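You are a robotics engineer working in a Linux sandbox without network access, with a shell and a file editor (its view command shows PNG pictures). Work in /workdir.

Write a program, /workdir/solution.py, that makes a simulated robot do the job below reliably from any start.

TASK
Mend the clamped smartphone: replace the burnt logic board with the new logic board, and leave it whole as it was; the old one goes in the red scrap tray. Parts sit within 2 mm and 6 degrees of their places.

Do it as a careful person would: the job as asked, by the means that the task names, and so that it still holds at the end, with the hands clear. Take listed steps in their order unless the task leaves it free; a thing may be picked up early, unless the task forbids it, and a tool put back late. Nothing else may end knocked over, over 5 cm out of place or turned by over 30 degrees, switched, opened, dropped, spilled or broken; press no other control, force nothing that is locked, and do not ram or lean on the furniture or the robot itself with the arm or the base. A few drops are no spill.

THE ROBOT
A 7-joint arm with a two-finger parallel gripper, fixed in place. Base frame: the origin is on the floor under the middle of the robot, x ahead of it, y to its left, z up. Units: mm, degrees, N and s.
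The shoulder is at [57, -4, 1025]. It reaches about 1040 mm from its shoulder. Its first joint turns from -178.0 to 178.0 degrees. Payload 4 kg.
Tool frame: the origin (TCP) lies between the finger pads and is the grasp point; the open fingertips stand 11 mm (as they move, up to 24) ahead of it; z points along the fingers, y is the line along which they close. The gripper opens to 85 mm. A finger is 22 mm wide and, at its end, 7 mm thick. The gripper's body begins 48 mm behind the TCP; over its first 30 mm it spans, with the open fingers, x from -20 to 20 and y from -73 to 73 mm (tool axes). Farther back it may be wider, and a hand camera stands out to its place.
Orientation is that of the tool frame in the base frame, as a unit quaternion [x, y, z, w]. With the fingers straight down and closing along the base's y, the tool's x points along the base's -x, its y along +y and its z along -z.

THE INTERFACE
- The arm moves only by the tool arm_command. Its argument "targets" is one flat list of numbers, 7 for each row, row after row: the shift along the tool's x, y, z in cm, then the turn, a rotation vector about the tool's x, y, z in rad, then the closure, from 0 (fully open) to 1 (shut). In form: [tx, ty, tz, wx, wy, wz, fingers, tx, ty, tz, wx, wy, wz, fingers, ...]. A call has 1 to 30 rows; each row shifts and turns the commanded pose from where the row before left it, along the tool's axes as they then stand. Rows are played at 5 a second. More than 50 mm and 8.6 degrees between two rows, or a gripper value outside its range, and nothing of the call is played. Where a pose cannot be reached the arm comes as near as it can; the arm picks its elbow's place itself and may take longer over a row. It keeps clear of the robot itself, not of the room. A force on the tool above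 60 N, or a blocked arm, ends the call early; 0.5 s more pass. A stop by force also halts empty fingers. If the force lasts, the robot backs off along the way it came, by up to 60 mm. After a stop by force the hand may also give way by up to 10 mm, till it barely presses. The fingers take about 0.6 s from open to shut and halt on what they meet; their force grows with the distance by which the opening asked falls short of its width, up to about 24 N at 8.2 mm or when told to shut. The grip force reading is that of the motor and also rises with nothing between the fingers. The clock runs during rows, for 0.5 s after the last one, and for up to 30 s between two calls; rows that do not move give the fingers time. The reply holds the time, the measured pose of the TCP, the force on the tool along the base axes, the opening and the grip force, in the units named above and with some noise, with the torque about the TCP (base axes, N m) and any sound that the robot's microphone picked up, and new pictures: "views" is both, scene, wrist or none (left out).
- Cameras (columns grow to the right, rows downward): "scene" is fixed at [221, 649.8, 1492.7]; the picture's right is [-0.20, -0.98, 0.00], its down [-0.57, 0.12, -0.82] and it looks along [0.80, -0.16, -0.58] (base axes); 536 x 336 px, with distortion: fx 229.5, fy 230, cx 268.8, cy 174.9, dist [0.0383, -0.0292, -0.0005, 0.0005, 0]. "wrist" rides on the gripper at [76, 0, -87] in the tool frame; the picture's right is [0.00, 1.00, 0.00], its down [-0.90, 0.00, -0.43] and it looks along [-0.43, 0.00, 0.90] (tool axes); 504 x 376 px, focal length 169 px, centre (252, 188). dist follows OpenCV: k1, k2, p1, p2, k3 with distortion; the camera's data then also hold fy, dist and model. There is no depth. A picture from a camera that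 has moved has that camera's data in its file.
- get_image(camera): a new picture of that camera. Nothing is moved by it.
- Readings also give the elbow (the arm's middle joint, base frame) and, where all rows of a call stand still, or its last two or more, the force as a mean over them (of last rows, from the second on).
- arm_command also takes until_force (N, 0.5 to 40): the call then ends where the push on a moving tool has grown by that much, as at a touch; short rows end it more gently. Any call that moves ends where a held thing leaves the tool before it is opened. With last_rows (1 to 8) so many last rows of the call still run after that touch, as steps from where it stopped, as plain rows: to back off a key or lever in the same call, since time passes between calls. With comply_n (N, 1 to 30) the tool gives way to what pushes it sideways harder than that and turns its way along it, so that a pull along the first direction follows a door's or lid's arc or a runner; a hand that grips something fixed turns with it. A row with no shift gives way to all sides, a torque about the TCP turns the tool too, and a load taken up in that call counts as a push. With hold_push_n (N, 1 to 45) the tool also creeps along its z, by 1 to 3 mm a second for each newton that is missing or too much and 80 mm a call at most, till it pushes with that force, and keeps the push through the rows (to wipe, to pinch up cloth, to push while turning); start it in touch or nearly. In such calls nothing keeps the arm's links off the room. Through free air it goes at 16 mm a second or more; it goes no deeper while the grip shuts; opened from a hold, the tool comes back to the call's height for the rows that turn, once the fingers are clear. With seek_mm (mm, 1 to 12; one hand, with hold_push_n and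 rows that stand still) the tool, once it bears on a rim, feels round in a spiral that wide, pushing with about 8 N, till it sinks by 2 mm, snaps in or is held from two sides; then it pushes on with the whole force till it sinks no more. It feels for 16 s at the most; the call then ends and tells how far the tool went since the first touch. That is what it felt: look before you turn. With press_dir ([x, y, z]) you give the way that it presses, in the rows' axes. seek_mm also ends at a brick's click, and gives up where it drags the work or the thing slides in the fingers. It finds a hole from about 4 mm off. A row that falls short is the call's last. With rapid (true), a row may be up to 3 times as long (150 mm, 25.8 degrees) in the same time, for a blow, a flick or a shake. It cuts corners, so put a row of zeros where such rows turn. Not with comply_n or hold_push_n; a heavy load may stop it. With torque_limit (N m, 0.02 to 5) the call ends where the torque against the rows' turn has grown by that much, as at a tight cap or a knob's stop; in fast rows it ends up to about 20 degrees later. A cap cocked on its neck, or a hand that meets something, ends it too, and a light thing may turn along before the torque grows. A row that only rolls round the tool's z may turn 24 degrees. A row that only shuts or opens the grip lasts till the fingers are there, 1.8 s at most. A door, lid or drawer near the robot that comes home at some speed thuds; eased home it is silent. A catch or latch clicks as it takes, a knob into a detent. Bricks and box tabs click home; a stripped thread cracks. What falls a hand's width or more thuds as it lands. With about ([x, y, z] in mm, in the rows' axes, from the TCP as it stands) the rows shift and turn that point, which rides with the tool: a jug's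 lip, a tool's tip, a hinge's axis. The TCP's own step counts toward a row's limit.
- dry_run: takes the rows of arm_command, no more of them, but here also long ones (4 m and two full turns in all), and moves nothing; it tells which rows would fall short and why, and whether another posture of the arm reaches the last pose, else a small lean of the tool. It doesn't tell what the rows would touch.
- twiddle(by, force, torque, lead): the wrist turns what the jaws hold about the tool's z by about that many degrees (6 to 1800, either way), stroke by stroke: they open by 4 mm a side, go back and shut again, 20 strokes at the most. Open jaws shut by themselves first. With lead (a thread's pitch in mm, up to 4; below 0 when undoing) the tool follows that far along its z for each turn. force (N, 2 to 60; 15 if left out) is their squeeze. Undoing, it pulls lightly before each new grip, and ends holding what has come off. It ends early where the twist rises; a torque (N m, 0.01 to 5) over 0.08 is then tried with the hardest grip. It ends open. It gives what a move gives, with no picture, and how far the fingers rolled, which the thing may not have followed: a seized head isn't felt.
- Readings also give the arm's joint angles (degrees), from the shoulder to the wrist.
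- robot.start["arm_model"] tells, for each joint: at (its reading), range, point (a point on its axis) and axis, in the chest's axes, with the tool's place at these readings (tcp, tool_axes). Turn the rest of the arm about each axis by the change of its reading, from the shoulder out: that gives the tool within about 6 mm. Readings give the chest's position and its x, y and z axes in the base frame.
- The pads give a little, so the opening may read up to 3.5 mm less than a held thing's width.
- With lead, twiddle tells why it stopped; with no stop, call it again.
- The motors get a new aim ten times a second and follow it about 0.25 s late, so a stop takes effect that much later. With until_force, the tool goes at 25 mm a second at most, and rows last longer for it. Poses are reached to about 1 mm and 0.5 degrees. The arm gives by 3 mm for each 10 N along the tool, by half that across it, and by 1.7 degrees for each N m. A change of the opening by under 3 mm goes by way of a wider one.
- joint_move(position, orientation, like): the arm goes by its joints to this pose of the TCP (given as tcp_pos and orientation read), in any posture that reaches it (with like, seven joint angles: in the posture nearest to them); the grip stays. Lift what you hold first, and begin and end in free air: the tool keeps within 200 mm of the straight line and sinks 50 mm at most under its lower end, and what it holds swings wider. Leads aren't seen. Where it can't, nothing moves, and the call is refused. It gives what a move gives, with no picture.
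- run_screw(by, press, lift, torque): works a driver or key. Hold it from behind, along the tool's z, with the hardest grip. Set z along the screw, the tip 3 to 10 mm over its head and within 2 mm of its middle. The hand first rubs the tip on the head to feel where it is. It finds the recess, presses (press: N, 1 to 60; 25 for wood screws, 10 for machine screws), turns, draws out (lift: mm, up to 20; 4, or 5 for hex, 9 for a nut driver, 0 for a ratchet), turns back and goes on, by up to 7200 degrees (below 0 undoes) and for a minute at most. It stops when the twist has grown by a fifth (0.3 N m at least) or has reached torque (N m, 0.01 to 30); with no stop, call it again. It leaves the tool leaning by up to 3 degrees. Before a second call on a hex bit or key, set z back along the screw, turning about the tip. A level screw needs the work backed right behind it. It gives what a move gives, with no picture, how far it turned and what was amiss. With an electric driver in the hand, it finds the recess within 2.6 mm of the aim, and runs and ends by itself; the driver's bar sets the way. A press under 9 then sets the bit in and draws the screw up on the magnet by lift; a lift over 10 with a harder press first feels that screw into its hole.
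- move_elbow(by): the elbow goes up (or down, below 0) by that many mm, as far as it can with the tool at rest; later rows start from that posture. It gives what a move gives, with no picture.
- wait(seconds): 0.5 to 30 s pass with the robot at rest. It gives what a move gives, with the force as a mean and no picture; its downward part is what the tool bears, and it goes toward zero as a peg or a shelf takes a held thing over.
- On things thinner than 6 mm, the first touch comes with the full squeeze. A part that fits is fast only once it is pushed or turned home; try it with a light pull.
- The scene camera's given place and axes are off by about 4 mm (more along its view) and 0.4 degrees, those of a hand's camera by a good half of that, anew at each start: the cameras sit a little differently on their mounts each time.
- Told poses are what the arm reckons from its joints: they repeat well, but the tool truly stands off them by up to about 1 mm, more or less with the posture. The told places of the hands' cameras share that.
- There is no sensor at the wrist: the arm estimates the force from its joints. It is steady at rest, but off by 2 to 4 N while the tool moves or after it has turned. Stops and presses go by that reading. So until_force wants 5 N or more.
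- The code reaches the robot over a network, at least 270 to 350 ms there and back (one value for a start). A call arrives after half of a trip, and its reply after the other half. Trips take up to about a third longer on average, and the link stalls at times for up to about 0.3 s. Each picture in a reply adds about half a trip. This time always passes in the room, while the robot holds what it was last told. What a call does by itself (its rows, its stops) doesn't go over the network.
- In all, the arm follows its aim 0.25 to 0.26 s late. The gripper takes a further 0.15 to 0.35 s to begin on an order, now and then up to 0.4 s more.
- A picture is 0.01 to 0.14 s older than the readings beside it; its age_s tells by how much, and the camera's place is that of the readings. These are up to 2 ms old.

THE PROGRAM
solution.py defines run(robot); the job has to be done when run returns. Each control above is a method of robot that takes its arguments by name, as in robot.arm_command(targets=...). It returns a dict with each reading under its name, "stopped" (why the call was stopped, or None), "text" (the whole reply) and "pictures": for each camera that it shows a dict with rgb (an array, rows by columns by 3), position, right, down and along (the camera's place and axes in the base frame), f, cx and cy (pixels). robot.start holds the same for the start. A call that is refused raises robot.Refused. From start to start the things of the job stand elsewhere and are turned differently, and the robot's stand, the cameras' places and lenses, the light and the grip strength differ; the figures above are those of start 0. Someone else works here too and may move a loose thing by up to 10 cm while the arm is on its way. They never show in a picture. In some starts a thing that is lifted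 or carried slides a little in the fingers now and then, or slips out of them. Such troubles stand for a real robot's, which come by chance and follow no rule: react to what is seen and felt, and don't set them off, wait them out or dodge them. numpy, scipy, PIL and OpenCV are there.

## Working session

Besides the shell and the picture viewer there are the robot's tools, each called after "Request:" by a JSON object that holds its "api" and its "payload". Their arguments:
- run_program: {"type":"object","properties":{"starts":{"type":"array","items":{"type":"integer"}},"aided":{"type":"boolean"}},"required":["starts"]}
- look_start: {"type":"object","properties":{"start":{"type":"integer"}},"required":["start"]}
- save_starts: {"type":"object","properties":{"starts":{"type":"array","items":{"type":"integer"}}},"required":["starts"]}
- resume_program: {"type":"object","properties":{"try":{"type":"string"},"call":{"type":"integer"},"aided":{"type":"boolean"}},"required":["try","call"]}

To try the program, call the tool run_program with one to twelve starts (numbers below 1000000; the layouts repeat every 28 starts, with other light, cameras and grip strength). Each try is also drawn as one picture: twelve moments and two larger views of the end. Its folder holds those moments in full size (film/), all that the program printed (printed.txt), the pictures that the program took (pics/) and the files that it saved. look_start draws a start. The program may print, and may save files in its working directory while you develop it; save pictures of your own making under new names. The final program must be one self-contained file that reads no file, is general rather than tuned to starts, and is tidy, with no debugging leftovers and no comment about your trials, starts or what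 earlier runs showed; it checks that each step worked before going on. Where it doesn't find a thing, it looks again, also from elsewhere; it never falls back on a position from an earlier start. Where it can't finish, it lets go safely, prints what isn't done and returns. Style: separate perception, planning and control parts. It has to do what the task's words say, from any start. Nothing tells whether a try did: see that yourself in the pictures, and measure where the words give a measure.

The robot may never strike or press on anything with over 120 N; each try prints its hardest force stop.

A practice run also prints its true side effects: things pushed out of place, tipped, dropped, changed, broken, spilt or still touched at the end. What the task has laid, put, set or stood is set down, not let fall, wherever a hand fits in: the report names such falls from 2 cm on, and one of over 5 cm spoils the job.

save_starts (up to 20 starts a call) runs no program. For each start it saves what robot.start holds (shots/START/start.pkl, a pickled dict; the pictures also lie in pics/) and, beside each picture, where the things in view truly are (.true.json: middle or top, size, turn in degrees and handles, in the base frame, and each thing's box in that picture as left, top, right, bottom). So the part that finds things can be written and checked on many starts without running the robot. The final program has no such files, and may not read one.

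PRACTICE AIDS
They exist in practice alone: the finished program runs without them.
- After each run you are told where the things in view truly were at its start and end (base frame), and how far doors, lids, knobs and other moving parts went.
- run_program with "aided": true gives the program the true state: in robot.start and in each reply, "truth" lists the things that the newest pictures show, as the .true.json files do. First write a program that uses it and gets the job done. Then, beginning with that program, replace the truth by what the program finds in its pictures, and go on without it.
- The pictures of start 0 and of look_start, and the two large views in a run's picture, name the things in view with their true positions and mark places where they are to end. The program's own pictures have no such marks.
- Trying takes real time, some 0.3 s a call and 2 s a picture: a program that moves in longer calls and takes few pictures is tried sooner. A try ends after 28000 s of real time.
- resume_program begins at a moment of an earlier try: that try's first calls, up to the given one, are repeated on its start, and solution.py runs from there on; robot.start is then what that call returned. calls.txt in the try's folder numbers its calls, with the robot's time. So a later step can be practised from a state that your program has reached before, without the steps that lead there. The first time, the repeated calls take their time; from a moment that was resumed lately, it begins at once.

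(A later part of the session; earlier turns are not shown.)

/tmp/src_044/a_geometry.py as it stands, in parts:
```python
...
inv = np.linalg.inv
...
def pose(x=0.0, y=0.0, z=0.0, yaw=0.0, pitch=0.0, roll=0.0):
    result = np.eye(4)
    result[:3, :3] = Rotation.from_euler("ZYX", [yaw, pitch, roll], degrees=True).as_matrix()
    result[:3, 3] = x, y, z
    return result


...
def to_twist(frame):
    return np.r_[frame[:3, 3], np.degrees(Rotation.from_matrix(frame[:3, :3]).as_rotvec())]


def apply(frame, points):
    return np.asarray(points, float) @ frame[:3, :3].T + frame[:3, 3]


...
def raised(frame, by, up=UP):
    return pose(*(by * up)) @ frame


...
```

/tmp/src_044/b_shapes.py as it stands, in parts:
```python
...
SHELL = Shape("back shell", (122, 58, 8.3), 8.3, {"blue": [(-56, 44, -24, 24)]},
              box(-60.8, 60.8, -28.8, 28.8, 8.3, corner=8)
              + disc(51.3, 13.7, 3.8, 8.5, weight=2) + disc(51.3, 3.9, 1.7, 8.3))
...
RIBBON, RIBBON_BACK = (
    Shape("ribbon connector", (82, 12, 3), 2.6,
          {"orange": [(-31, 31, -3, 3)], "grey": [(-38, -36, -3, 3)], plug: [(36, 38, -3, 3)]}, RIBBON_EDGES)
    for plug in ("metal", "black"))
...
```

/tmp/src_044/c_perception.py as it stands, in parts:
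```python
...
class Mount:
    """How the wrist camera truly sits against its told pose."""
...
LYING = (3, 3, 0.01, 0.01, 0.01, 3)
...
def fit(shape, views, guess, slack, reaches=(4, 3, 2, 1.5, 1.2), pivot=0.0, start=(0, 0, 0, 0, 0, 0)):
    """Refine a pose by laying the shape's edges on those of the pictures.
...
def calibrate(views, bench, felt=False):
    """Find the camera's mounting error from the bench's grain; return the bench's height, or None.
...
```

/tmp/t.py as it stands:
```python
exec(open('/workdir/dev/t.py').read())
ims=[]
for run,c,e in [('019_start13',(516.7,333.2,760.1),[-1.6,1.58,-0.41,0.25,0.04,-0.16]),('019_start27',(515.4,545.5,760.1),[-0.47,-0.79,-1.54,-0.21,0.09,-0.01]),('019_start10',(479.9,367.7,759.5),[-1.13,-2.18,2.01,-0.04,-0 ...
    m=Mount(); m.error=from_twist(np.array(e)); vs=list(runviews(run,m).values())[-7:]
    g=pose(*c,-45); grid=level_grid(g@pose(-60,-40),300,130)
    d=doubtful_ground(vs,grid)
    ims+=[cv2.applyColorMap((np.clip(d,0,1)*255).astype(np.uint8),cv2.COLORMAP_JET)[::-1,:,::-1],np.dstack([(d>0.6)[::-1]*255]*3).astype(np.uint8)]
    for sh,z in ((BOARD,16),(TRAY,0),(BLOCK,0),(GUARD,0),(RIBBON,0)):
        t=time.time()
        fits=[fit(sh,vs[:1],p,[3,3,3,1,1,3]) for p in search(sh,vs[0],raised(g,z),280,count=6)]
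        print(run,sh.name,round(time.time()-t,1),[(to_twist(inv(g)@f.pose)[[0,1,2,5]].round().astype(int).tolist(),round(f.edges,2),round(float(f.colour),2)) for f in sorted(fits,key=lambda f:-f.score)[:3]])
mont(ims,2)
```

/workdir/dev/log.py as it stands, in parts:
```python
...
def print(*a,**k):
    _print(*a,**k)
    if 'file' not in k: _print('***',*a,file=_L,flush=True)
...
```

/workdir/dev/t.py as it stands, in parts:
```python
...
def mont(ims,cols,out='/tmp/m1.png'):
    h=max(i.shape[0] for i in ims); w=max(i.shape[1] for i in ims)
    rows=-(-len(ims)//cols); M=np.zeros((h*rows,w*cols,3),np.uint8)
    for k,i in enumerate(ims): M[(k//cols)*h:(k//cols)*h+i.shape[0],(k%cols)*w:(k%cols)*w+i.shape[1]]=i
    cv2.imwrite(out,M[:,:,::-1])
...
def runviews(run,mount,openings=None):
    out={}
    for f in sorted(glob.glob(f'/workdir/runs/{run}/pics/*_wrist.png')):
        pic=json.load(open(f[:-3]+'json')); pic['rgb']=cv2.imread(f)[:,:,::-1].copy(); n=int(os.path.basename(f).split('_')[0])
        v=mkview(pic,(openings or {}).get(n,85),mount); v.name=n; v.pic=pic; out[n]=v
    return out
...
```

Request:
{"api": "run_program", "payload": {"starts": [112,113,114,115,116,117,118,119,120,121,122,123], "aided": false}}

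```text
start 112: the program ran to its end; ended at 391 s after 203 calls; force stops 0; side effects: none; picture: runs/044_start112/film.png
truly, at the start (base frame, mm): new logic board middle [463.0, 555.0, 779.0], turned -60.0 degrees; back shell middle [551.0, 439.0, 784.0], turned -45.0 degrees; red scrap tray top [662.0, 306.0, 764.0], turned -45.0 degrees; small block rest middle [463.0, 555.0, 768.0], turned -60.0 degrees
truly, at the end (base frame, mm): back shell middle [551.0, 439.0, 784.0], turned -45.0 degrees; burnt logic board middle [651.0, 313.0, 767.0], turned -45.0 degrees; red scrap tray top [663.0, 306.0, 764.0], turned -45.0 degrees; ribbed rest middle [634.0, 493.0, 768.0], turned -45.0 degrees; small block rest middle [463.0, 555.0, 768.0], turned -60.0 degrees; red scrap tray middle [663.0, 306.0, 769.0], turned -45.0 degrees; data cable USB plug middle [590.0, 617.0, 764.0], turned -45.0 degrees; soldering iron cord middle [664.0, 596.0, 765.0]; soldering iron middle [831.0, 528.0, 785.0], turned 45.0 degrees; soldering station middle [652.0, 707.0, 783.0], turned -45.0 degrees; sim tray middle [578.0, 714.0, 761.0], turned -124.0 degrees; iron rest middle [824.0, 520.0, 776.0], turned -45.0 degrees; soldering station dial middle [613.0, 743.0, 780.0], turned to 0.0 degrees (shut 0.0, open 140.0); stencil pouch middle [607.0, 763.0, 761.0], turned -134.0 degrees; gasket card middle [549.0, 780.0, 769.0], turned -132.0 degrees; connector strip middle [525.0, 779.0, 766.0], turned -42.0 degrees
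truly, parts that move: soldering station dial turns from 0 (shut) to 140 (open) degrees: 0 at the start, 0 to 0 on the way, 0 at the end
done: take the back shell off
done: take the board guard off
done: take the ribbon connector off
done: put the burnt logic board in the scrap tray
done: fit the new logic board
done: fit the ribbon connector
done: fit the board guard
done: fit the back shell

start 113: the program ran to its end; ended at 363 s after 196 calls; force stops 0; side effects: none; picture: runs/044_start113/film.png
truly, at the start (base frame, mm): new logic board middle [391.0, 672.0, 779.0], turned -47.0 degrees; back shell middle [481.0, 509.0, 784.0], turned -45.0 degrees; red scrap tray top [592.0, 377.0, 764.0], turned -45.0 degrees
truly, at the end (base frame, mm): back shell middle [481.0, 509.0, 784.0], turned -45.0 degrees; burnt logic board middle [579.0, 383.0, 767.0], turned -45.0 degrees; red scrap tray top [591.0, 377.0, 764.0], turned -45.0 degrees; ribbed rest middle [563.0, 564.0, 768.0], turned -45.0 degrees; red scrap tray middle [591.0, 377.0, 769.0], turned -45.0 degrees; data cable USB plug middle [520.0, 688.0, 764.0], turned -45.0 degrees; small block rest middle [391.0, 672.0, 768.0], turned -47.0 degrees; soldering iron cord middle [593.0, 667.0, 765.0]; soldering iron middle [761.0, 599.0, 785.0], turned 45.0 degrees; soldering station middle [581.0, 778.0, 783.0], turned -45.0 degrees; sim tray middle [507.0, 784.0, 761.0], turned -124.0 degrees; iron rest middle [753.0, 591.0, 776.0], turned -45.0 degrees; parts tray middle [484.0, 883.0, 770.0], turned -132.0 degrees; soldering tile middle [855.0, 488.0, 761.0], turned -45.0 degrees; rosin tub lid middle [617.0, 886.0, 784.0], turned -95.0 degrees; data cable middle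 [323.0, 880.0, 762.0]
truly, parts that move: soldering station dial turns from 0 (shut) to 140 (open) degrees: 0 at the start, 0 to 0 on the way, 0 at the end
done: take the back shell off
done: take the board guard off
done: take the ribbon connector off
done: put the burnt logic board in the scrap tray
done: fit the new logic board
done: fit the ribbon connector
done: fit the board guard
done: fit the back shell

start 114: the program ran to its end; ended at 402 s after 203 calls; force stops 0; side effects: none; picture: runs/044_start114/film.png
truly, at the start (base frame, mm): new logic board middle [415.0, 658.0, 779.0], turned -58.0 degrees; back shell middle [516.0, 474.0, 784.0], turned -45.0 degrees; red scrap tray top [627.0, 342.0, 764.0], turned -45.0 degrees; red scrap tray middle [627.0, 342.0, 769.0], turned -45.0 degrees
truly, at the end (base frame, mm): back shell middle [516.0, 474.0, 784.0], turned -45.0 degrees; burnt logic board middle [616.0, 347.0, 767.0], turned -45.0 degrees; red scrap tray top [627.0, 342.0, 764.0], turned -45.0 degrees; ribbed rest middle [599.0, 528.0, 768.0], turned -45.0 degrees; red scrap tray middle [627.0, 342.0, 769.0], turned -45.0 degrees; data cable USB plug middle [555.0, 653.0, 764.0], turned -45.0 degrees; soldering iron cord middle [629.0, 632.0, 765.0]; small block rest middle [415.0, 658.0, 768.0], turned -58.0 degrees; soldering iron middle [796.0, 563.0, 785.0], turned 45.0 degrees; soldering station middle [617.0, 742.0, 783.0], turned -45.0 degrees; sim tray middle [542.0, 749.0, 761.0], turned -124.0 degrees; iron rest middle [788.0, 555.0, 776.0], turned -45.0 degrees; soldering station dial middle [577.0, 778.0, 780.0], turned to 0.0 degrees (shut 0.0, open 140.0); stencil pouch middle [572.0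, 799.0, 761.0], turned -134.0 degrees; gasket card middle [514.0, 815.0, 769.0], turned -132.0 degrees; connector strip middle [490.0, 814.0, 766.0], turned -42.0 degrees
truly, parts that move: soldering station dial turns from 0 (shut) to 140 (open) degrees: 0 at the start, 0 to 0 on the way, 0 at the end; tweezer leg turns from 0 (shut) to 3 (open) degrees: -0 at the start, -0 to -0 on the way, -0 at the end
done: take the back shell off
done: take the board guard off
done: take the ribbon connector off
done: put the burnt logic board in the scrap tray
done: fit the new logic board
done: fit the ribbon connector
done: fit the board guard
done: fit the back shell

start 115: the program ran to its end; ended at 532 s after 299 calls; force stops 0; side effects: none; picture: runs/044_start115/film.png
truly, at the start (base frame, mm): new logic board middle [494.0, 513.0, 779.0], turned -46.0 degrees; back shell middle [551.0, 368.0, 784.0], turned -45.0 degrees; red scrap tray top [662.0, 236.0, 764.0], turned -45.0 degrees; red scrap tray middle [662.0, 236.0, 769.0], turned -45.0 degrees
truly, at the end (base frame, mm): back shell middle [551.0, 368.0, 784.0], turned -45.0 degrees; burnt logic board middle [651.0, 241.0, 767.0], turned -45.0 degrees; red scrap tray top [663.0, 236.0, 764.0], turned -45.0 degrees; ribbed rest middle [634.0, 422.0, 768.0], turned -45.0 degrees; small block rest middle [494.0, 513.0, 768.0], turned -46.0 degrees; red scrap tray middle [663.0, 236.0, 769.0], turned -45.0 degrees; data cable USB plug middle [590.0, 547.0, 764.0], turned -45.0 degrees; soldering iron cord middle [664.0, 526.0, 765.0]; soldering iron middle [831.0, 457.0, 785.0], turned 45.0 degrees; soldering station middle [652.0, 636.0, 783.0], turned -45.0 degrees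; sim tray middle [578.0, 643.0, 761.0], turned -124.0 degrees; iron rest middle [824.0, 449.0, 776.0], turned -45.0 degrees; soldering station dial middle [613.0, 672.0, 780.0], turned to 0.0 degrees (shut 0.0, open 140.0); stencil pouch middle [607.0, 693.0, 761.0], turned -134.0 degrees; gasket card middle [549.0, 709.0, 769.0], turned -132.0 degrees; connector strip middle [525.0, 708.0, 766.0], turned -42.0 degrees
truly, parts that move: soldering station dial turns from 0 (shut) to 140 (open) degrees: 0 at the start, 0 to 0 on the way, 0 at the end
done: take the back shell off
done: take the board guard off
done: take the ribbon connector off
done: put the burnt logic board in the scrap tray
done: fit the new logic board
done: fit the ribbon connector
board guard: it does not go into its seat
done: fit the board guard
done: fit the back shell

start 116: the program ran to its end; ended at 412 s after 222 calls; force stops 0; side effects: none; picture: runs/044_start116/film.png
truly, at the start (base frame, mm): new logic board middle [410.0, 509.0, 779.0], turned -57.0 degrees; back shell middle [551.0, 368.0, 784.0], turned -45.0 degrees; red scrap tray top [662.0, 236.0, 764.0], turned -45.0 degrees
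truly, at the end (base frame, mm): back shell middle [551.0, 368.0, 784.0], turned -45.0 degrees; burnt logic board middle [651.0, 241.0, 767.0], turned -46.0 degrees; red scrap tray top [662.0, 236.0, 764.0], turned -45.0 degrees; ribbed rest middle [634.0, 422.0, 768.0], turned -45.0 degrees; red scrap tray middle [662.0, 236.0, 769.0], turned -45.0 degrees; data cable USB plug middle [590.0, 547.0, 764.0], turned -45.0 degrees; soldering iron cord middle [664.0, 526.0, 765.0]; small block rest middle [410.0, 509.0, 768.0], turned -57.0 degrees; soldering iron middle [831.0, 457.0, 785.0], turned 45.0 degrees; soldering station middle [652.0, 636.0, 783.0], turned -45.0 degrees; sim tray middle [578.0, 643.0, 761.0], turned -124.0 degrees; iron rest middle [824.0, 449.0, 776.0], turned -45.0 degrees; soldering station dial middle [613.0, 672.0, 780.0], turned to 0.0 degrees (shut 0.0, open 140.0); stencil pouch middle [607.0, 693.0, 761.0], turned -134.0 degrees; parts tray middle [555.0, 742.0, 770.0], turned -132.0 degrees; soldering tile middle [926.0, 347.0, 761.0], turned -45.0 degrees
truly, parts that move: soldering station dial turns from 0 (shut) to 140 (open) degrees: 0 at the start, 0 to 0 on the way, 0 at the end; top pedestal drawer slides from 0 (shut) to 455 (open) mm: 0 at the start, 0 to 0 on the way, 0 at the end
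done: take the back shell off
done: take the board guard off
done: take the ribbon connector off
burnt logic board: the fingers closed to 54.9 mm
burnt logic board: the fingers closed to 54.9 mm
done: put the burnt logic board in the scrap tray
done: fit the new logic board
done: fit the ribbon connector
done: fit the board guard
done: fit the back shell

start 117: the program ran to its end; ended at 518 s after 263 calls; force stops 0; side effects: none; picture: runs/044_start117/film.png
truly, at the start (base frame, mm): new logic board middle [396.0, 541.0, 779.0], turned -78.0 degrees; back shell middle [481.0, 368.0, 784.0], turned -45.0 degrees; red scrap tray top [592.0, 236.0, 764.0], turned -45.0 degrees; red scrap tray middle [592.0, 236.0, 769.0], turned -45.0 degrees; board change leaflet middle [821.0, 40.0, 893.0], turned -42.0 degrees
truly, at the end (base frame, mm): back shell middle [481.0, 368.0, 784.0], turned -45.0 degrees; burnt logic board middle [581.0, 240.0, 767.0], turned -45.0 degrees; red scrap tray top [591.0, 236.0, 764.0], turned -45.0 degrees; ribbed rest middle [563.0, 422.0, 768.0], turned -45.0 degrees; red scrap tray middle [591.0, 236.0, 769.0], turned -45.0 degrees; data cable USB plug middle [520.0, 547.0, 764.0], turned -45.0 degrees; small block rest middle [396.0, 541.0, 768.0], turned -78.0 degrees; soldering iron cord middle [593.0, 526.0, 765.0]; soldering iron middle [761.0, 457.0, 785.0], turned 45.0 degrees; soldering station middle [581.0, 636.0, 783.0], turned -45.0 degrees; sim tray middle [507.0, 643.0, 761.0], turned -124.0 degrees; iron rest middle [753.0, 449.0, 776.0], turned -45.0 degrees; stencil pouch middle [537.0, 693.0, 761.0], turned -134.0 degrees; blue repair board middle [829.0, 367.0, 765.0],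 turned -36.0 degrees; soldering tile middle [855.0, 347.0, 761.0], turned -45.0 degrees; reworked board middle [880.0, 322.0, 764.0], turned -52.0 degrees
truly, parts that move: soldering station dial turns from 0 (shut) to 140 (open) degrees: 0 at the start, 0 to 0 on the way, 0 at the end
done: take the back shell off
done: take the board guard off
done: take the ribbon connector off
done: put the burnt logic board in the scrap tray
new logic board: it is no longer between the fingers
new logic board: it slipped out of the fingers
done: fit the new logic board
ribbon connector: it slipped out of the fingers
done: fit the ribbon connector
board guard: it slipped out of the fingers
done: fit the board guard
done: fit the back shell

start 118: the program ran to its end; ended at 445 s after 221 calls; force stops 0; side effects: none; picture: runs/044_start118/film.png
truly, at the start (base frame, mm): new logic board middle [470.0, 537.0, 779.0], turned -69.0 degrees; back shell middle [552.0, 368.0, 784.0], turned -45.0 degrees; red scrap tray top [663.0, 235.0, 764.0], turned -45.0 degrees; red scrap tray middle [663.0, 235.0, 769.0], turned -45.0 degrees
truly, at the end (base frame, mm): back shell middle [552.0, 368.0, 784.0], turned -45.0 degrees; burnt logic board middle [651.0, 241.0, 767.0], turned -45.0 degrees; red scrap tray top [663.0, 235.0, 764.0], turned -45.0 degrees; ribbed rest middle [634.0, 422.0, 768.0], turned -45.0 degrees; red scrap tray middle [663.0, 235.0, 769.0], turned -45.0 degrees; data cable USB plug middle [591.0, 546.0, 764.0], turned -45.0 degrees; small block rest middle [470.0, 537.0, 768.0], turned -69.0 degrees; soldering iron cord middle [664.0, 525.0, 765.0]; soldering iron middle [832.0, 457.0, 785.0], turned 45.0 degrees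; soldering station middle [652.0, 636.0, 783.0], turned -45.0 degrees; sim tray middle [578.0, 643.0, 761.0], turned -124.0 degrees; iron rest middle [824.0, 449.0, 776.0], turned -45.0 degrees; parts tray middle [555.0, 742.0, 770.0], turned -132.0 degrees; soldering tile middle [926.0, 346.0, 761.0], turned -45.0 degrees; glass dish middle [884.0, 601.0, 776.0], turned -45.0 degrees; data cable middle [394.0, 738.0, 762.0]
truly, parts that move: soldering station dial turns from 0 (shut) to 140 (open) degrees: 0 at the start, 0 to 0 on the way, 0 at the end; top pedestal drawer slides from 0 (shut) to 455 (open) mm: 0 at the start, 0 to 0 on the way, 0 at the end
done: take the back shell off
done: take the board guard off
done: take the ribbon connector off
done: put the burnt logic board in the scrap tray
done: fit the new logic board
done: fit the ribbon connector
board guard: it sits askew in the fingers
done: fit the board guard
done: fit the back shell

start 119: the program ran to its end; ended at 438 s after 223 calls; force stops 0; side effects: none; picture: runs/044_start119/film.png
truly, at the start (base frame, mm): new logic board middle [357.0, 601.0, 779.0], turned -51.0 degrees; back shell middle [516.0, 474.0, 784.0], turned -45.0 degrees; red scrap tray top [627.0, 342.0, 764.0], turned -45.0 degrees; small block rest middle [357.0, 601.0, 768.0], turned -51.0 degrees
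truly, at the end (base frame, mm): back shell middle [516.0, 474.0, 784.0], turned -45.0 degrees; burnt logic board middle [614.0, 346.0, 767.0], turned -45.0 degrees; red scrap tray top [627.0, 342.0, 764.0], turned -45.0 degrees; ribbed rest middle [599.0, 528.0, 768.0], turned -45.0 degrees; red scrap tray middle [627.0, 342.0, 769.0], turned -45.0 degrees; data cable USB plug middle [555.0, 653.0, 764.0], turned -45.0 degrees; soldering iron cord middle [629.0, 632.0, 765.0]; small block rest middle [357.0, 602.0, 768.0], turned -51.0 degrees; soldering iron middle [796.0, 563.0, 785.0], turned 45.0 degrees; soldering station middle [617.0, 742.0, 783.0], turned -45.0 degrees; sim tray middle [542.0, 749.0, 761.0], turned -124.0 degrees; iron rest middle [788.0, 555.0, 776.0], turned -45.0 degrees; soldering station dial middle [577.0, 778.0, 780.0], turned to 0.0 degrees (shut 0.0, open 140.0); stencil pouch middle [572.0, 799.0, 761.0], turned -134.0 degrees; gasket card middle [514.0, 815.0, 769.0], turned -132.0 degrees; connector strip middle [490.0, 814.0, 766.0], turned -42.0 degrees
truly, parts that move: soldering station dial turns from 0 (shut) to 140 (open) degrees: 0 at the start, 0 to 0 on the way, 0 at the end
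done: take the back shell off
board guard: it slipped out of the fingers
done: take the board guard off
done: take the ribbon connector off
burnt logic board: the fingers closed to 54.7 mm
done: put the burnt logic board in the scrap tray
done: fit the new logic board
done: fit the ribbon connector
done: fit the board guard
done: fit the back shell

start 120: the program ran to its end; ended at 470 s after 248 calls; force stops 0; side effects: none; picture: runs/044_start120/film.png
truly, at the start (base frame, mm): new logic board middle [419.0, 643.0, 779.0], turned -46.0 degrees; back shell middle [481.0, 509.0, 784.0], turned -45.0 degrees; red scrap tray top [592.0, 377.0, 764.0], turned -45.0 degrees
truly, at the end (base frame, mm): back shell middle [481.0, 509.0, 784.0], turned -45.0 degrees; burnt logic board middle [582.0, 382.0, 767.0], turned -45.0 degrees; red scrap tray top [591.0, 377.0, 764.0], turned -45.0 degrees; ribbed rest middle [563.0, 564.0, 768.0], turned -45.0 degrees; small block rest middle [419.0, 643.0, 768.0], turned -46.0 degrees; red scrap tray middle [591.0, 377.0, 769.0], turned -45.0 degrees; data cable USB plug middle [520.0, 688.0, 764.0], turned -45.0 degrees; soldering iron cord middle [593.0, 667.0, 765.0]; soldering iron middle [761.0, 599.0, 785.0], turned 45.0 degrees; soldering station middle [581.0, 778.0, 783.0], turned -45.0 degrees; sim tray middle [507.0, 784.0, 761.0], turned -124.0 degrees; iron rest middle [753.0, 591.0, 776.0], turned -45.0 degrees; soldering station dial middle [542.0, 814.0, 780.0], turned to 0.0 degrees (shut 0.0, open 140.0); stencil pouch middle [536.0, 834.0, 761.0], turned -134.0 degrees; blue repair board middle [829.0, 509.0, 765.0], turned -36.0 degrees; soldering tile middle [855.0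, 488.0, 761.0], turned -45.0 degrees
truly, parts that move: soldering station dial turns from 0 (shut) to 140 (open) degrees: 0 at the start, 0 to 0 on the way, 0 at the end
done: take the back shell off
done: take the board guard off
done: take the ribbon connector off
done: put the burnt logic board in the scrap tray
done: fit the new logic board
ribbon connector: it slipped out of the fingers
done: fit the ribbon connector
done: fit the board guard
done: fit the back shell

start 121: the program ran to its end; ended at 381 s after 199 calls; force stops 0; side effects: none; picture: runs/044_start121/film.png
truly, at the start (base frame, mm): new logic board middle [384.0, 633.0, 779.0], turned -31.0 degrees; back shell middle [445.0, 474.0, 784.0], turned -45.0 degrees; red scrap tray top [556.0, 342.0, 764.0], turned -45.0 degrees; board change leaflet middle [786.0, 175.0, 893.0], turned -45.0 degrees; red scrap tray middle [556.0, 342.0, 769.0], turned -45.0 degrees
truly, at the end (base frame, mm): back shell middle [445.0, 474.0, 784.0], turned -45.0 degrees; burnt logic board middle [544.0, 346.0, 767.0], turned -45.0 degrees; red scrap tray top [556.0, 342.0, 764.0], turned -45.0 degrees; ribbed rest middle [528.0, 528.0, 768.0], turned -45.0 degrees; small block rest middle [384.0, 633.0, 768.0], turned -31.0 degrees; red scrap tray middle [556.0, 342.0, 769.0], turned -45.0 degrees; data cable USB plug middle [484.0, 653.0, 764.0], turned -45.0 degrees; soldering iron cord middle [558.0, 632.0, 765.0]; soldering iron middle [725.0, 563.0, 785.0], turned 45.0 degrees; soldering station middle [546.0, 742.0, 783.0], turned -45.0 degrees; sim tray middle [472.0, 749.0, 761.0], turned -124.0 degrees; iron rest middle [717.0, 555.0, 776.0], turned -45.0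 degrees; soldering station dial middle [507.0, 778.0, 780.0], turned to 0.0 degrees (shut 0.0, open 140.0); stencil pouch middle [501.0, 799.0, 761.0], turned -134.0 degrees; blue repair board middle [794.0, 473.0, 765.0], turned -36.0 degrees; soldering tile middle [820.0, 453.0, 761.0], turned -45.0 degrees
truly, parts that move: soldering station dial turns from 0 (shut) to 140 (open) degrees: 0 at the start, 0 to 0 on the way, 0 at the end
done: take the back shell off
done: take the board guard off
done: take the ribbon connector off
done: put the burnt logic board in the scrap tray
done: fit the new logic board
done: fit the ribbon connector
done: fit the board guard
done: fit the back shell

start 122: the program ran to its end; ended at 428 s after 213 calls; force stops 0; side effects: none; picture: runs/044_start122/film.png
truly, at the start (base frame, mm): new logic board middle [384.0, 551.0, 779.0], turned -50.0 degrees; back shell middle [481.0, 368.0, 784.0], turned -45.0 degrees; red scrap tray top [592.0, 235.0, 764.0], turned -45.0 degrees; red scrap tray middle [592.0, 235.0, 769.0], turned -45.0 degrees; ribbed rest middle [564.0, 422.0, 768.0], turned -45.0 degrees
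truly, at the end (base frame, mm): back shell middle [481.0, 368.0, 784.0], turned -45.0 degrees; burnt logic board middle [580.0, 242.0, 767.0], turned -45.0 degrees; red scrap tray top [592.0, 235.0, 764.0], turned -45.0 degrees; ribbed rest middle [564.0, 422.0, 768.0], turned -45.0 degrees; red scrap tray middle [592.0, 235.0, 769.0], turned -45.0 degrees; data cable USB plug middle [520.0, 546.0, 764.0], turned -45.0 degrees; soldering iron cord middle [594.0, 525.0, 765.0]; small block rest middle [384.0, 551.0, 768.0], turned -50.0 degrees; soldering iron middle [761.0, 457.0, 785.0], turned 45.0 degrees; soldering station middle [582.0, 636.0, 783.0], turned -45.0 degrees; sim tray middle [507.0, 643.0, 761.0], turned -124.0 degrees; iron rest middle [753.0, 449.0, 776.0], turned -45.0 degrees; stencil pouch middle [537.0, 692.0, 761.0], turned -134.0 degrees; blue repair board middle [829.0, 367.0, 765.0], turned -36.0 degrees; soldering tile middle [856.0, 346.0, 761.0], turned -45.0 degrees; rosin tub lid middle [618.0, 744.0, 784.0], turned -95.0 degrees
truly, parts that move: tweezer leg turns from 0 (shut) to 3 (open) degrees: -0 at the start, -0 to -0 on the way, -0 at the end; soldering station dial turns from 0 (shut) to 140 (open) degrees: 0 at the start, 0 to 0 on the way, 0 at the end
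done: take the back shell off
done: take the board guard off
done: take the ribbon connector off
done: put the burnt logic board in the scrap tray
done: fit the new logic board
done: fit the ribbon connector
done: fit the board guard
done: fit the back shell

start 123: the program ran to its end; ended at 415 s after 208 calls; force stops 0; side effects: none; picture: runs/044_start123/film.png
truly, at the start (base frame, mm): new logic board middle [387.0, 560.0, 779.0], turned -17.0 degrees; back shell middle [516.0, 474.0, 784.0], turned -45.0 degrees; red scrap tray top [627.0, 342.0, 764.0], turned -45.0 degrees; small block rest middle [387.0, 560.0, 768.0], turned -17.0 degrees
truly, at the end (base frame, mm): back shell middle [516.0, 474.0, 784.0], turned -45.0 degrees; burnt logic board middle [616.0, 348.0, 767.0], turned -45.0 degrees; red scrap tray top [627.0, 342.0, 764.0], turned -45.0 degrees; ribbed rest middle [599.0, 528.0, 768.0], turned -45.0 degrees; small block rest middle [387.0, 560.0, 768.0], turned -17.0 degrees; red scrap tray middle [627.0, 342.0, 769.0], turned -45.0 degrees; data cable USB plug middle [555.0, 653.0, 764.0], turned -45.0 degrees; soldering iron cord middle [629.0, 632.0, 765.0]; soldering iron middle [796.0, 563.0, 785.0], turned 45.0 degrees; soldering station middle [617.0, 742.0, 783.0], turned -45.0 degrees; sim tray middle [542.0, 749.0, 761.0], turned -124.0 degrees; iron rest middle [788.0, 555.0, 776.0], turned -45.0 degrees; soldering station dial middle [577.0, 778.0, 780.0], turned to 0.0 degrees (shut 0.0, open 140.0); stencil pouch middle [572.0, 799.0, 761.0], turned -134.0 degrees; soldering tile middle [891.0, 453.0, 761.0], turned -45.0 degrees; glass dish middle [848.0, 707.0, 776.0], turned -45.0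 degrees
truly, parts that move: soldering station dial turns from 0 (shut) to 140 (open) degrees: 0 at the start, 0 to 0 on the way, 0 at the end; hot plate dial turns from 0 (shut) to 140 (open) degrees: 0 at the start, 0 to 0 on the way, 0 at the end
done: take the back shell off
done: take the board guard off
done: take the ribbon connector off
done: put the burnt logic board in the scrap tray
done: fit the new logic board
done: fit the ribbon connector
done: fit the board guard
done: fit the back shell
```

```bash
cd /workdir; python3 dev/verify.py 044 112,551,439 113,481,509 114,516,474 115,551,368 116,551,368 117,481,368 118,552,368 119,516,474 120,481,509 121,445,474 122,481,368 123,516,474
```

```text
044_start112 #154 +0.5,+0.4,-0.3deg e0.84 | #182 +0.2,+0.1,-0.1deg e0.75 | #209 +0.5,+0.3,+0.1deg e0.91 | #237 +0.0,+0.4,-0.2deg e0.90
044_start113 #151 +0.5,+0.6,-0.5deg e0.84 | NONE | #208 +0.7,+0.3,-0.4deg e0.88 | #230 +0.6,+0.3,+0.0deg e0.88
044_start114 #150 +0.1,+0.0,+0.6deg e0.89 | #177 +0.1,-0.0,-0.0deg e0.93 | #211 +0.3,+0.3,+0.2deg e0.93 | #238 +0.3,+0.0,+0.3deg e0.90
044_start115 #153 -1.0,+0.1,-0.0deg e0.79 | #182 +0.2,+0.1,+0.4deg e0.77 | #318 +0.2,+0.7,+0.5deg e0.83 | #339 +0.4,+0.3,+0.0deg e0.84
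044_start116 #203 -0.4,+0.6,-0.4deg e0.70 | #203 +0.4,+0.2,+0.0deg e0.91 | #231 +0.4,+0.4,-0.2deg e0.95 | #258 -0.2,+0.3,+0.0deg e0.85
044_start117 #178 +0.3,+0.1,-0.3deg e0.86 | #222 +0.3,-0.4,+0.0deg e0.92 | #275 +0.4,+0.2,-0.3deg e0.96 | #302 +0.0,-0.1,+0.1deg e0.97
044_start118 #173 +0.1,+0.5,-0.7deg e0.72 | #173 +0.4,+0.2,-0.0deg e0.94 | #224 +0.3,+0.7,-0.3deg e0.94 | #257 +0.3,+0.2,-0.1deg e0.93
044_start119 #206 -0.6,+0.1,+0.3deg e0.74 | #206 +0.1,-0.2,-0.3deg e0.92 | #233 +0.3,+0.1,+0.2deg e0.95 | #259 +0.1,-0.0,-0.1deg e0.98
044_start120 #152 +0.3,+0.3,+0.2deg e0.87 | #230 +0.4,-0.3,+0.4deg e0.95 | #256 +0.3,+0.3,+0.1deg e0.93 | #285 +0.1,-0.0,+0.0deg e0.93
044_start121 #178 -0.2,+0.2,-0.5deg e0.70 | #178 -0.1,-0.3,-0.0deg e0.92 | #205 +0.3,+0.1,+0.3deg e0.92 | #233 +0.1,+0.1,-0.1deg e0.95
044_start122 #159 -0.5,+0.6,-0.1deg e0.87 | #188 +0.4,+0.4,-0.2deg e0.90 | #215 +0.5,+0.4,-0.1deg e0.95 | #249 +0.2,+0.5,-0.5deg e0.89
044_start123 #155 -0.3,+0.5,+0.7deg e0.74 | #189 +0.0,+0.4,+0.5deg e0.75 | #216 +0.5,+0.4,+0.3deg e0.89 | #243 +0.2,+0.3,+0.2deg e0.85
```

View /tmp/m1.png

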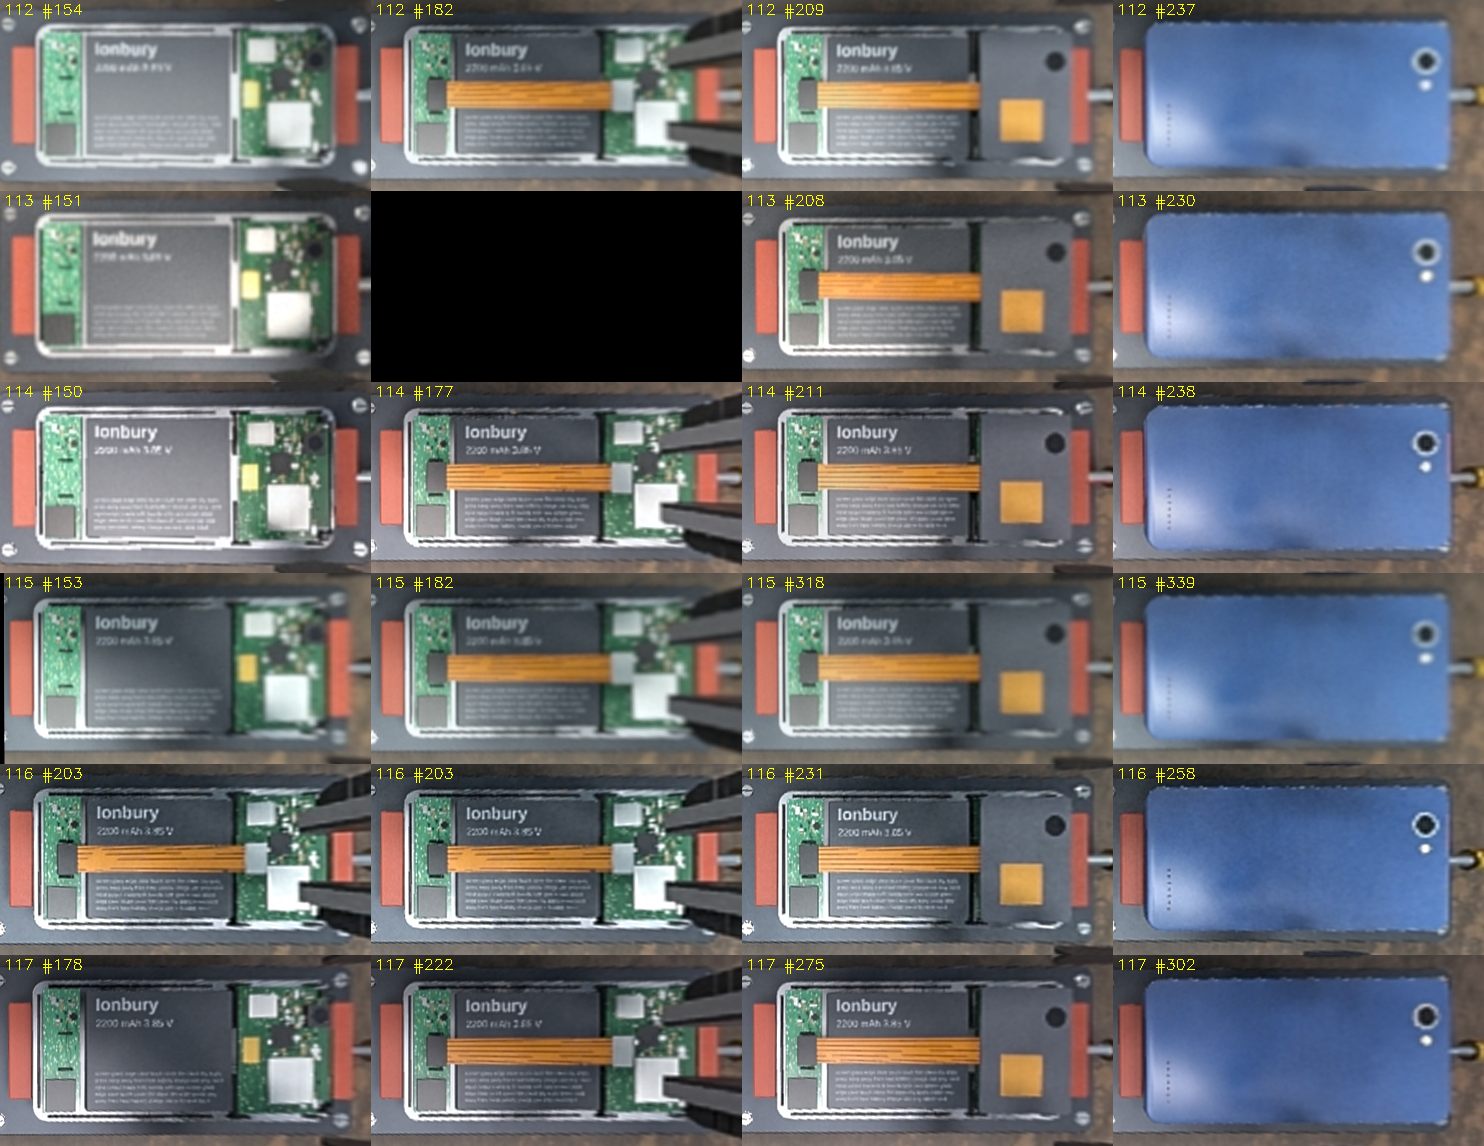

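View /tmp/m2.png

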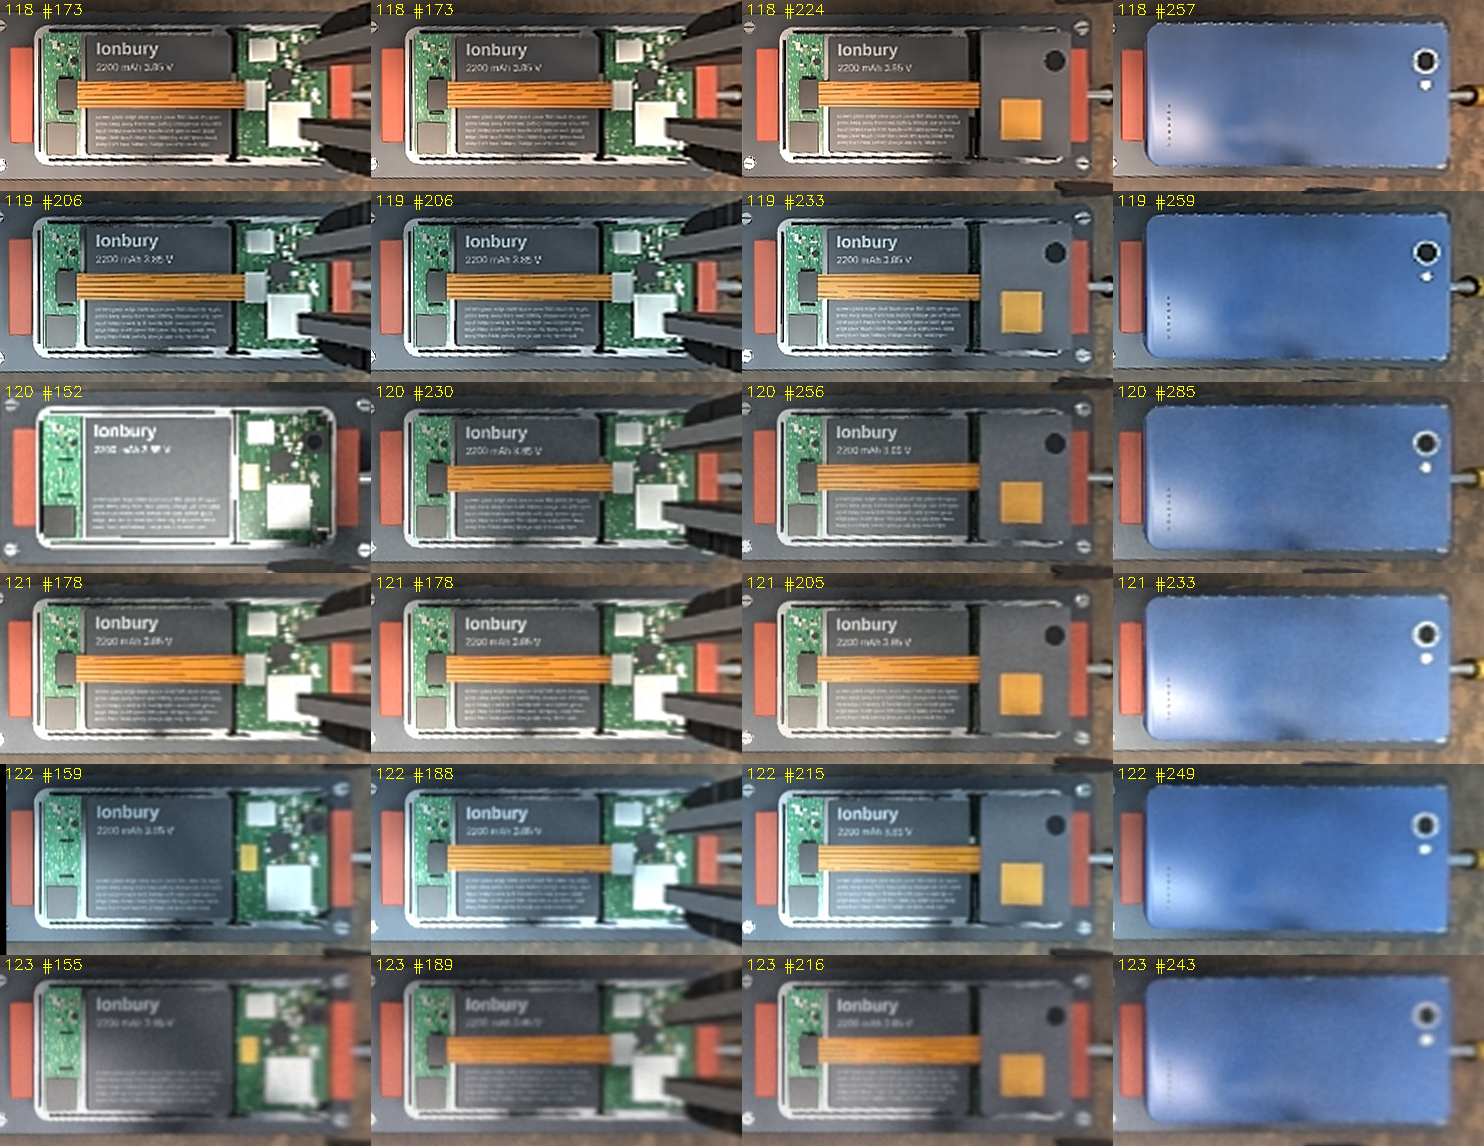

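```bash
cd /workdir; cat > /tmp/l115.py <<'EOF'
exec(open('/workdir/dev/t.py').read())
def setup(run,xy):
    C=pose(*xy,760,-45); m=Mount(); V=runviews(run,m); first=[v for n,v in V.items() if 5<n<16][-8:]
    calibrate(first,C,felt=True); return V,raised(fit(SHELL,first,raised(C,19.6),LYING,(7,5,3,2,1.5)).pose,-19.6)
V,C=setup('044_start113',(481,509))
for n,v in V.items():
    if 170<n<210:
        tip=apply(inv(C),apply(v.tool,[0,0,23]))
        if abs(tip[1])<8 and 0<tip[0]<60 and tip[2]>38:
            h=C@pose(-11,0,22); f=fit(RIBBON,[v],h,LYING); print('113 ribbon',n,to_twist(inv(h)@f.pose),'e%.2f c%.2f'%(f.edges,f.colour))
V,C=setup('044_start115',(551,368)); ims=[]
for n,v in V.items():
    if 182<n<320:
        T=inv(C)@v.tool; tip=apply(T,[0,0,21.7]); print(n,tip.round(1),'p%.0f'%np.degrees(np.arcsin(T[2,0])),end=' | ')
        im=v.rgb[130:290,160:344].copy(); im=cv2.resize(im,None,fx=1.3,fy=1.3,interpolation=cv2.INTER_CUBIC); cv2.putText(im,str(n),(3,14),0,0.5,(255,255,0),1); ims.append(im)
mont(ims[:12]+ims[-12:],6)
EOF
python3 /tmp/l115.py
```

```text
113 ribbon 180 [ 0.17  0.22 -0.    0.    0.   -0.88] e0.67 c0.93
113 ribbon 208 [ 0.45  0.23 -0.    0.    0.    0.09] e0.52 c0.50
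184 [-23.6 -92.   19.7] p-6 | 189 [-23.2 -91.3  -0.7] p-6 | 193 [-22.2 -91.2  33.4] p-6 | 194 [44.3 -0.2 32.8] p-6 | 195 [44.4 -0.2 27.7] p-6 | 204 [43.2  0.8 23.5] p-6 | 205 [41.3  0.5 28.2] p-6 | 213 [42.5  0.7 23.6] p-6 | 214 [42.3  0.4 28.4] p-6 | 223 [42.5  0.7 23.7] p-6 | 224 [43.4  0.7 28.7] p-6 | 233 [43.5  1.  23.4] p-6 | 234 [43.2  1.5 28.9] p-6 | 239 [42.9  1.4 23.7] p-6 | 240 [42.7 -0.2 29.1] p-6 | 249 [42.6  0.6 23.3] p-6 | 250 [43.   0.  29.6] p-6 | 258 [43.   0.6 23.6] p-6 | 259 [43.   0.6 29.5] p-6 | 265 [42.8  1.1 23.6] p-6 | 266 [41.3  0.  28.6] p-6 | 275 [42.2  1.  23.5] p-6 | 276 [43.7  0.5 29.3] p-6 | 284 [43.5  0.5 23.4] p-6 | 286 [-221.    42.1   34.5] p-6 | 294 [-221.8   42.2   23.3] p-6 | 295 [-220.3   41.8   19.9] p-6 | 304 [-221.6   41.9   -0.2] p-6 | 307 [-220.8   41.7   33.9] p-6 | 308 [43.5 -0.1 34.1] p-6 | 309 [43.   0.1 28.5] p-6 | 318 [43.1  0.2 44.1] p-6 | 
```

View /tmp/m1.png

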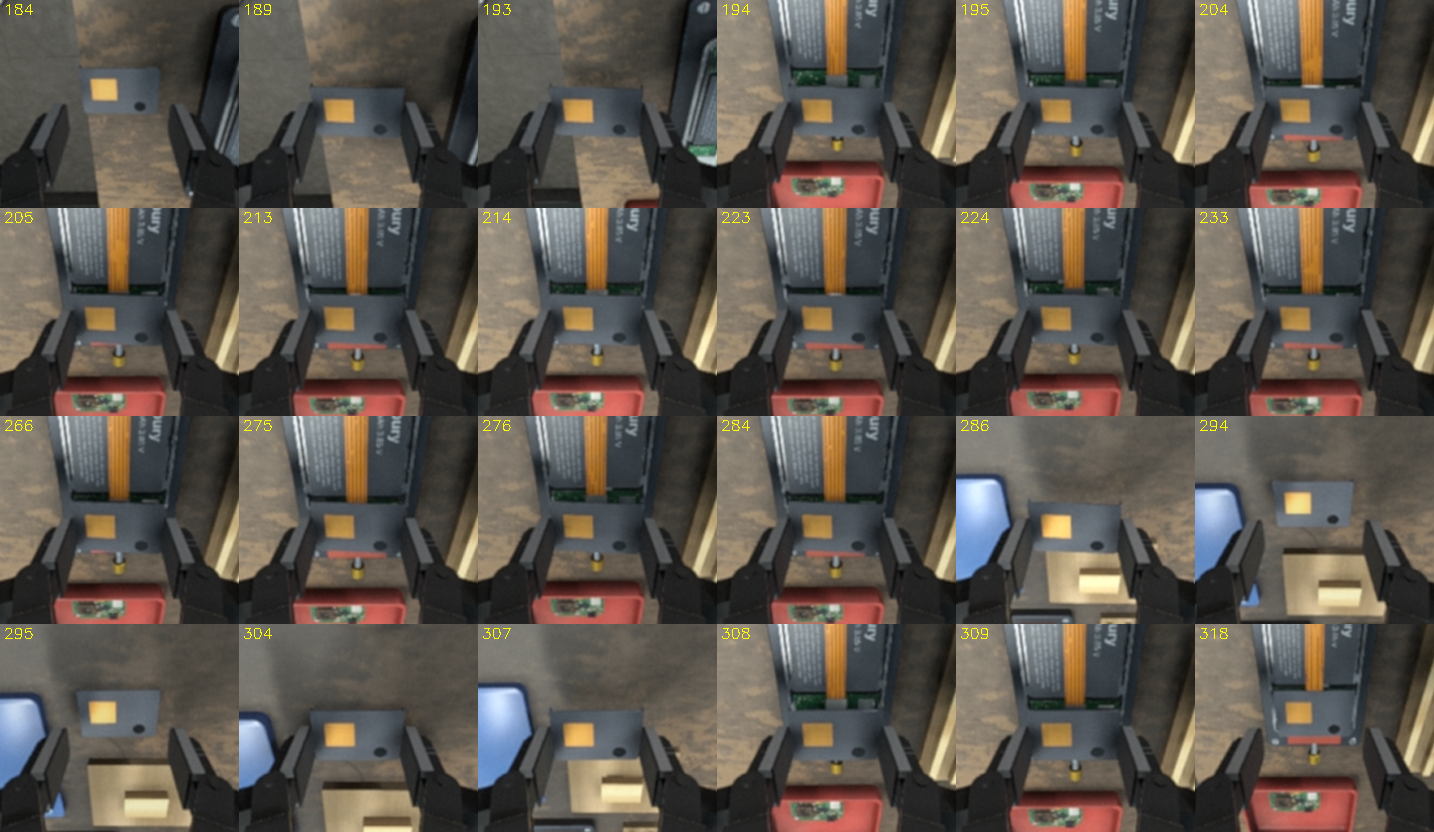

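```bash
cd /workdir; md5sum solution.py runs/044_start112/solution.py runs/044_start123/solution.py; grep -n "^import\|^from" solution.py; grep -c "print(" solution.py; grep -n "print(" solution.py
```

```text
ee823ac7d4d4abf29f34236edbe6cac9  solution.py
ee823ac7d4d4abf29f34236edbe6cac9  runs/044_start112/solution.py
ee823ac7d4d4abf29f34236edbe6cac9  runs/044_start123/solution.py
11:from contextlib import suppress
12:from dataclasses import dataclass, field, replace
14:import cv2
15:import numpy as np
16:from scipy.optimize import least_squares
17:from scipy.spatial.transform import Rotation
6
1072:            print("done:", text)
1083:                print("survey:", setback)
1275:                print(f"{part.name}: {setback}")
1565:        print("stopped:", reason)
1568:            print("not done:", "; ".join(text for text, _, _ in job.steps))
1572:            print("the hand could not be withdrawn:", reason)
```

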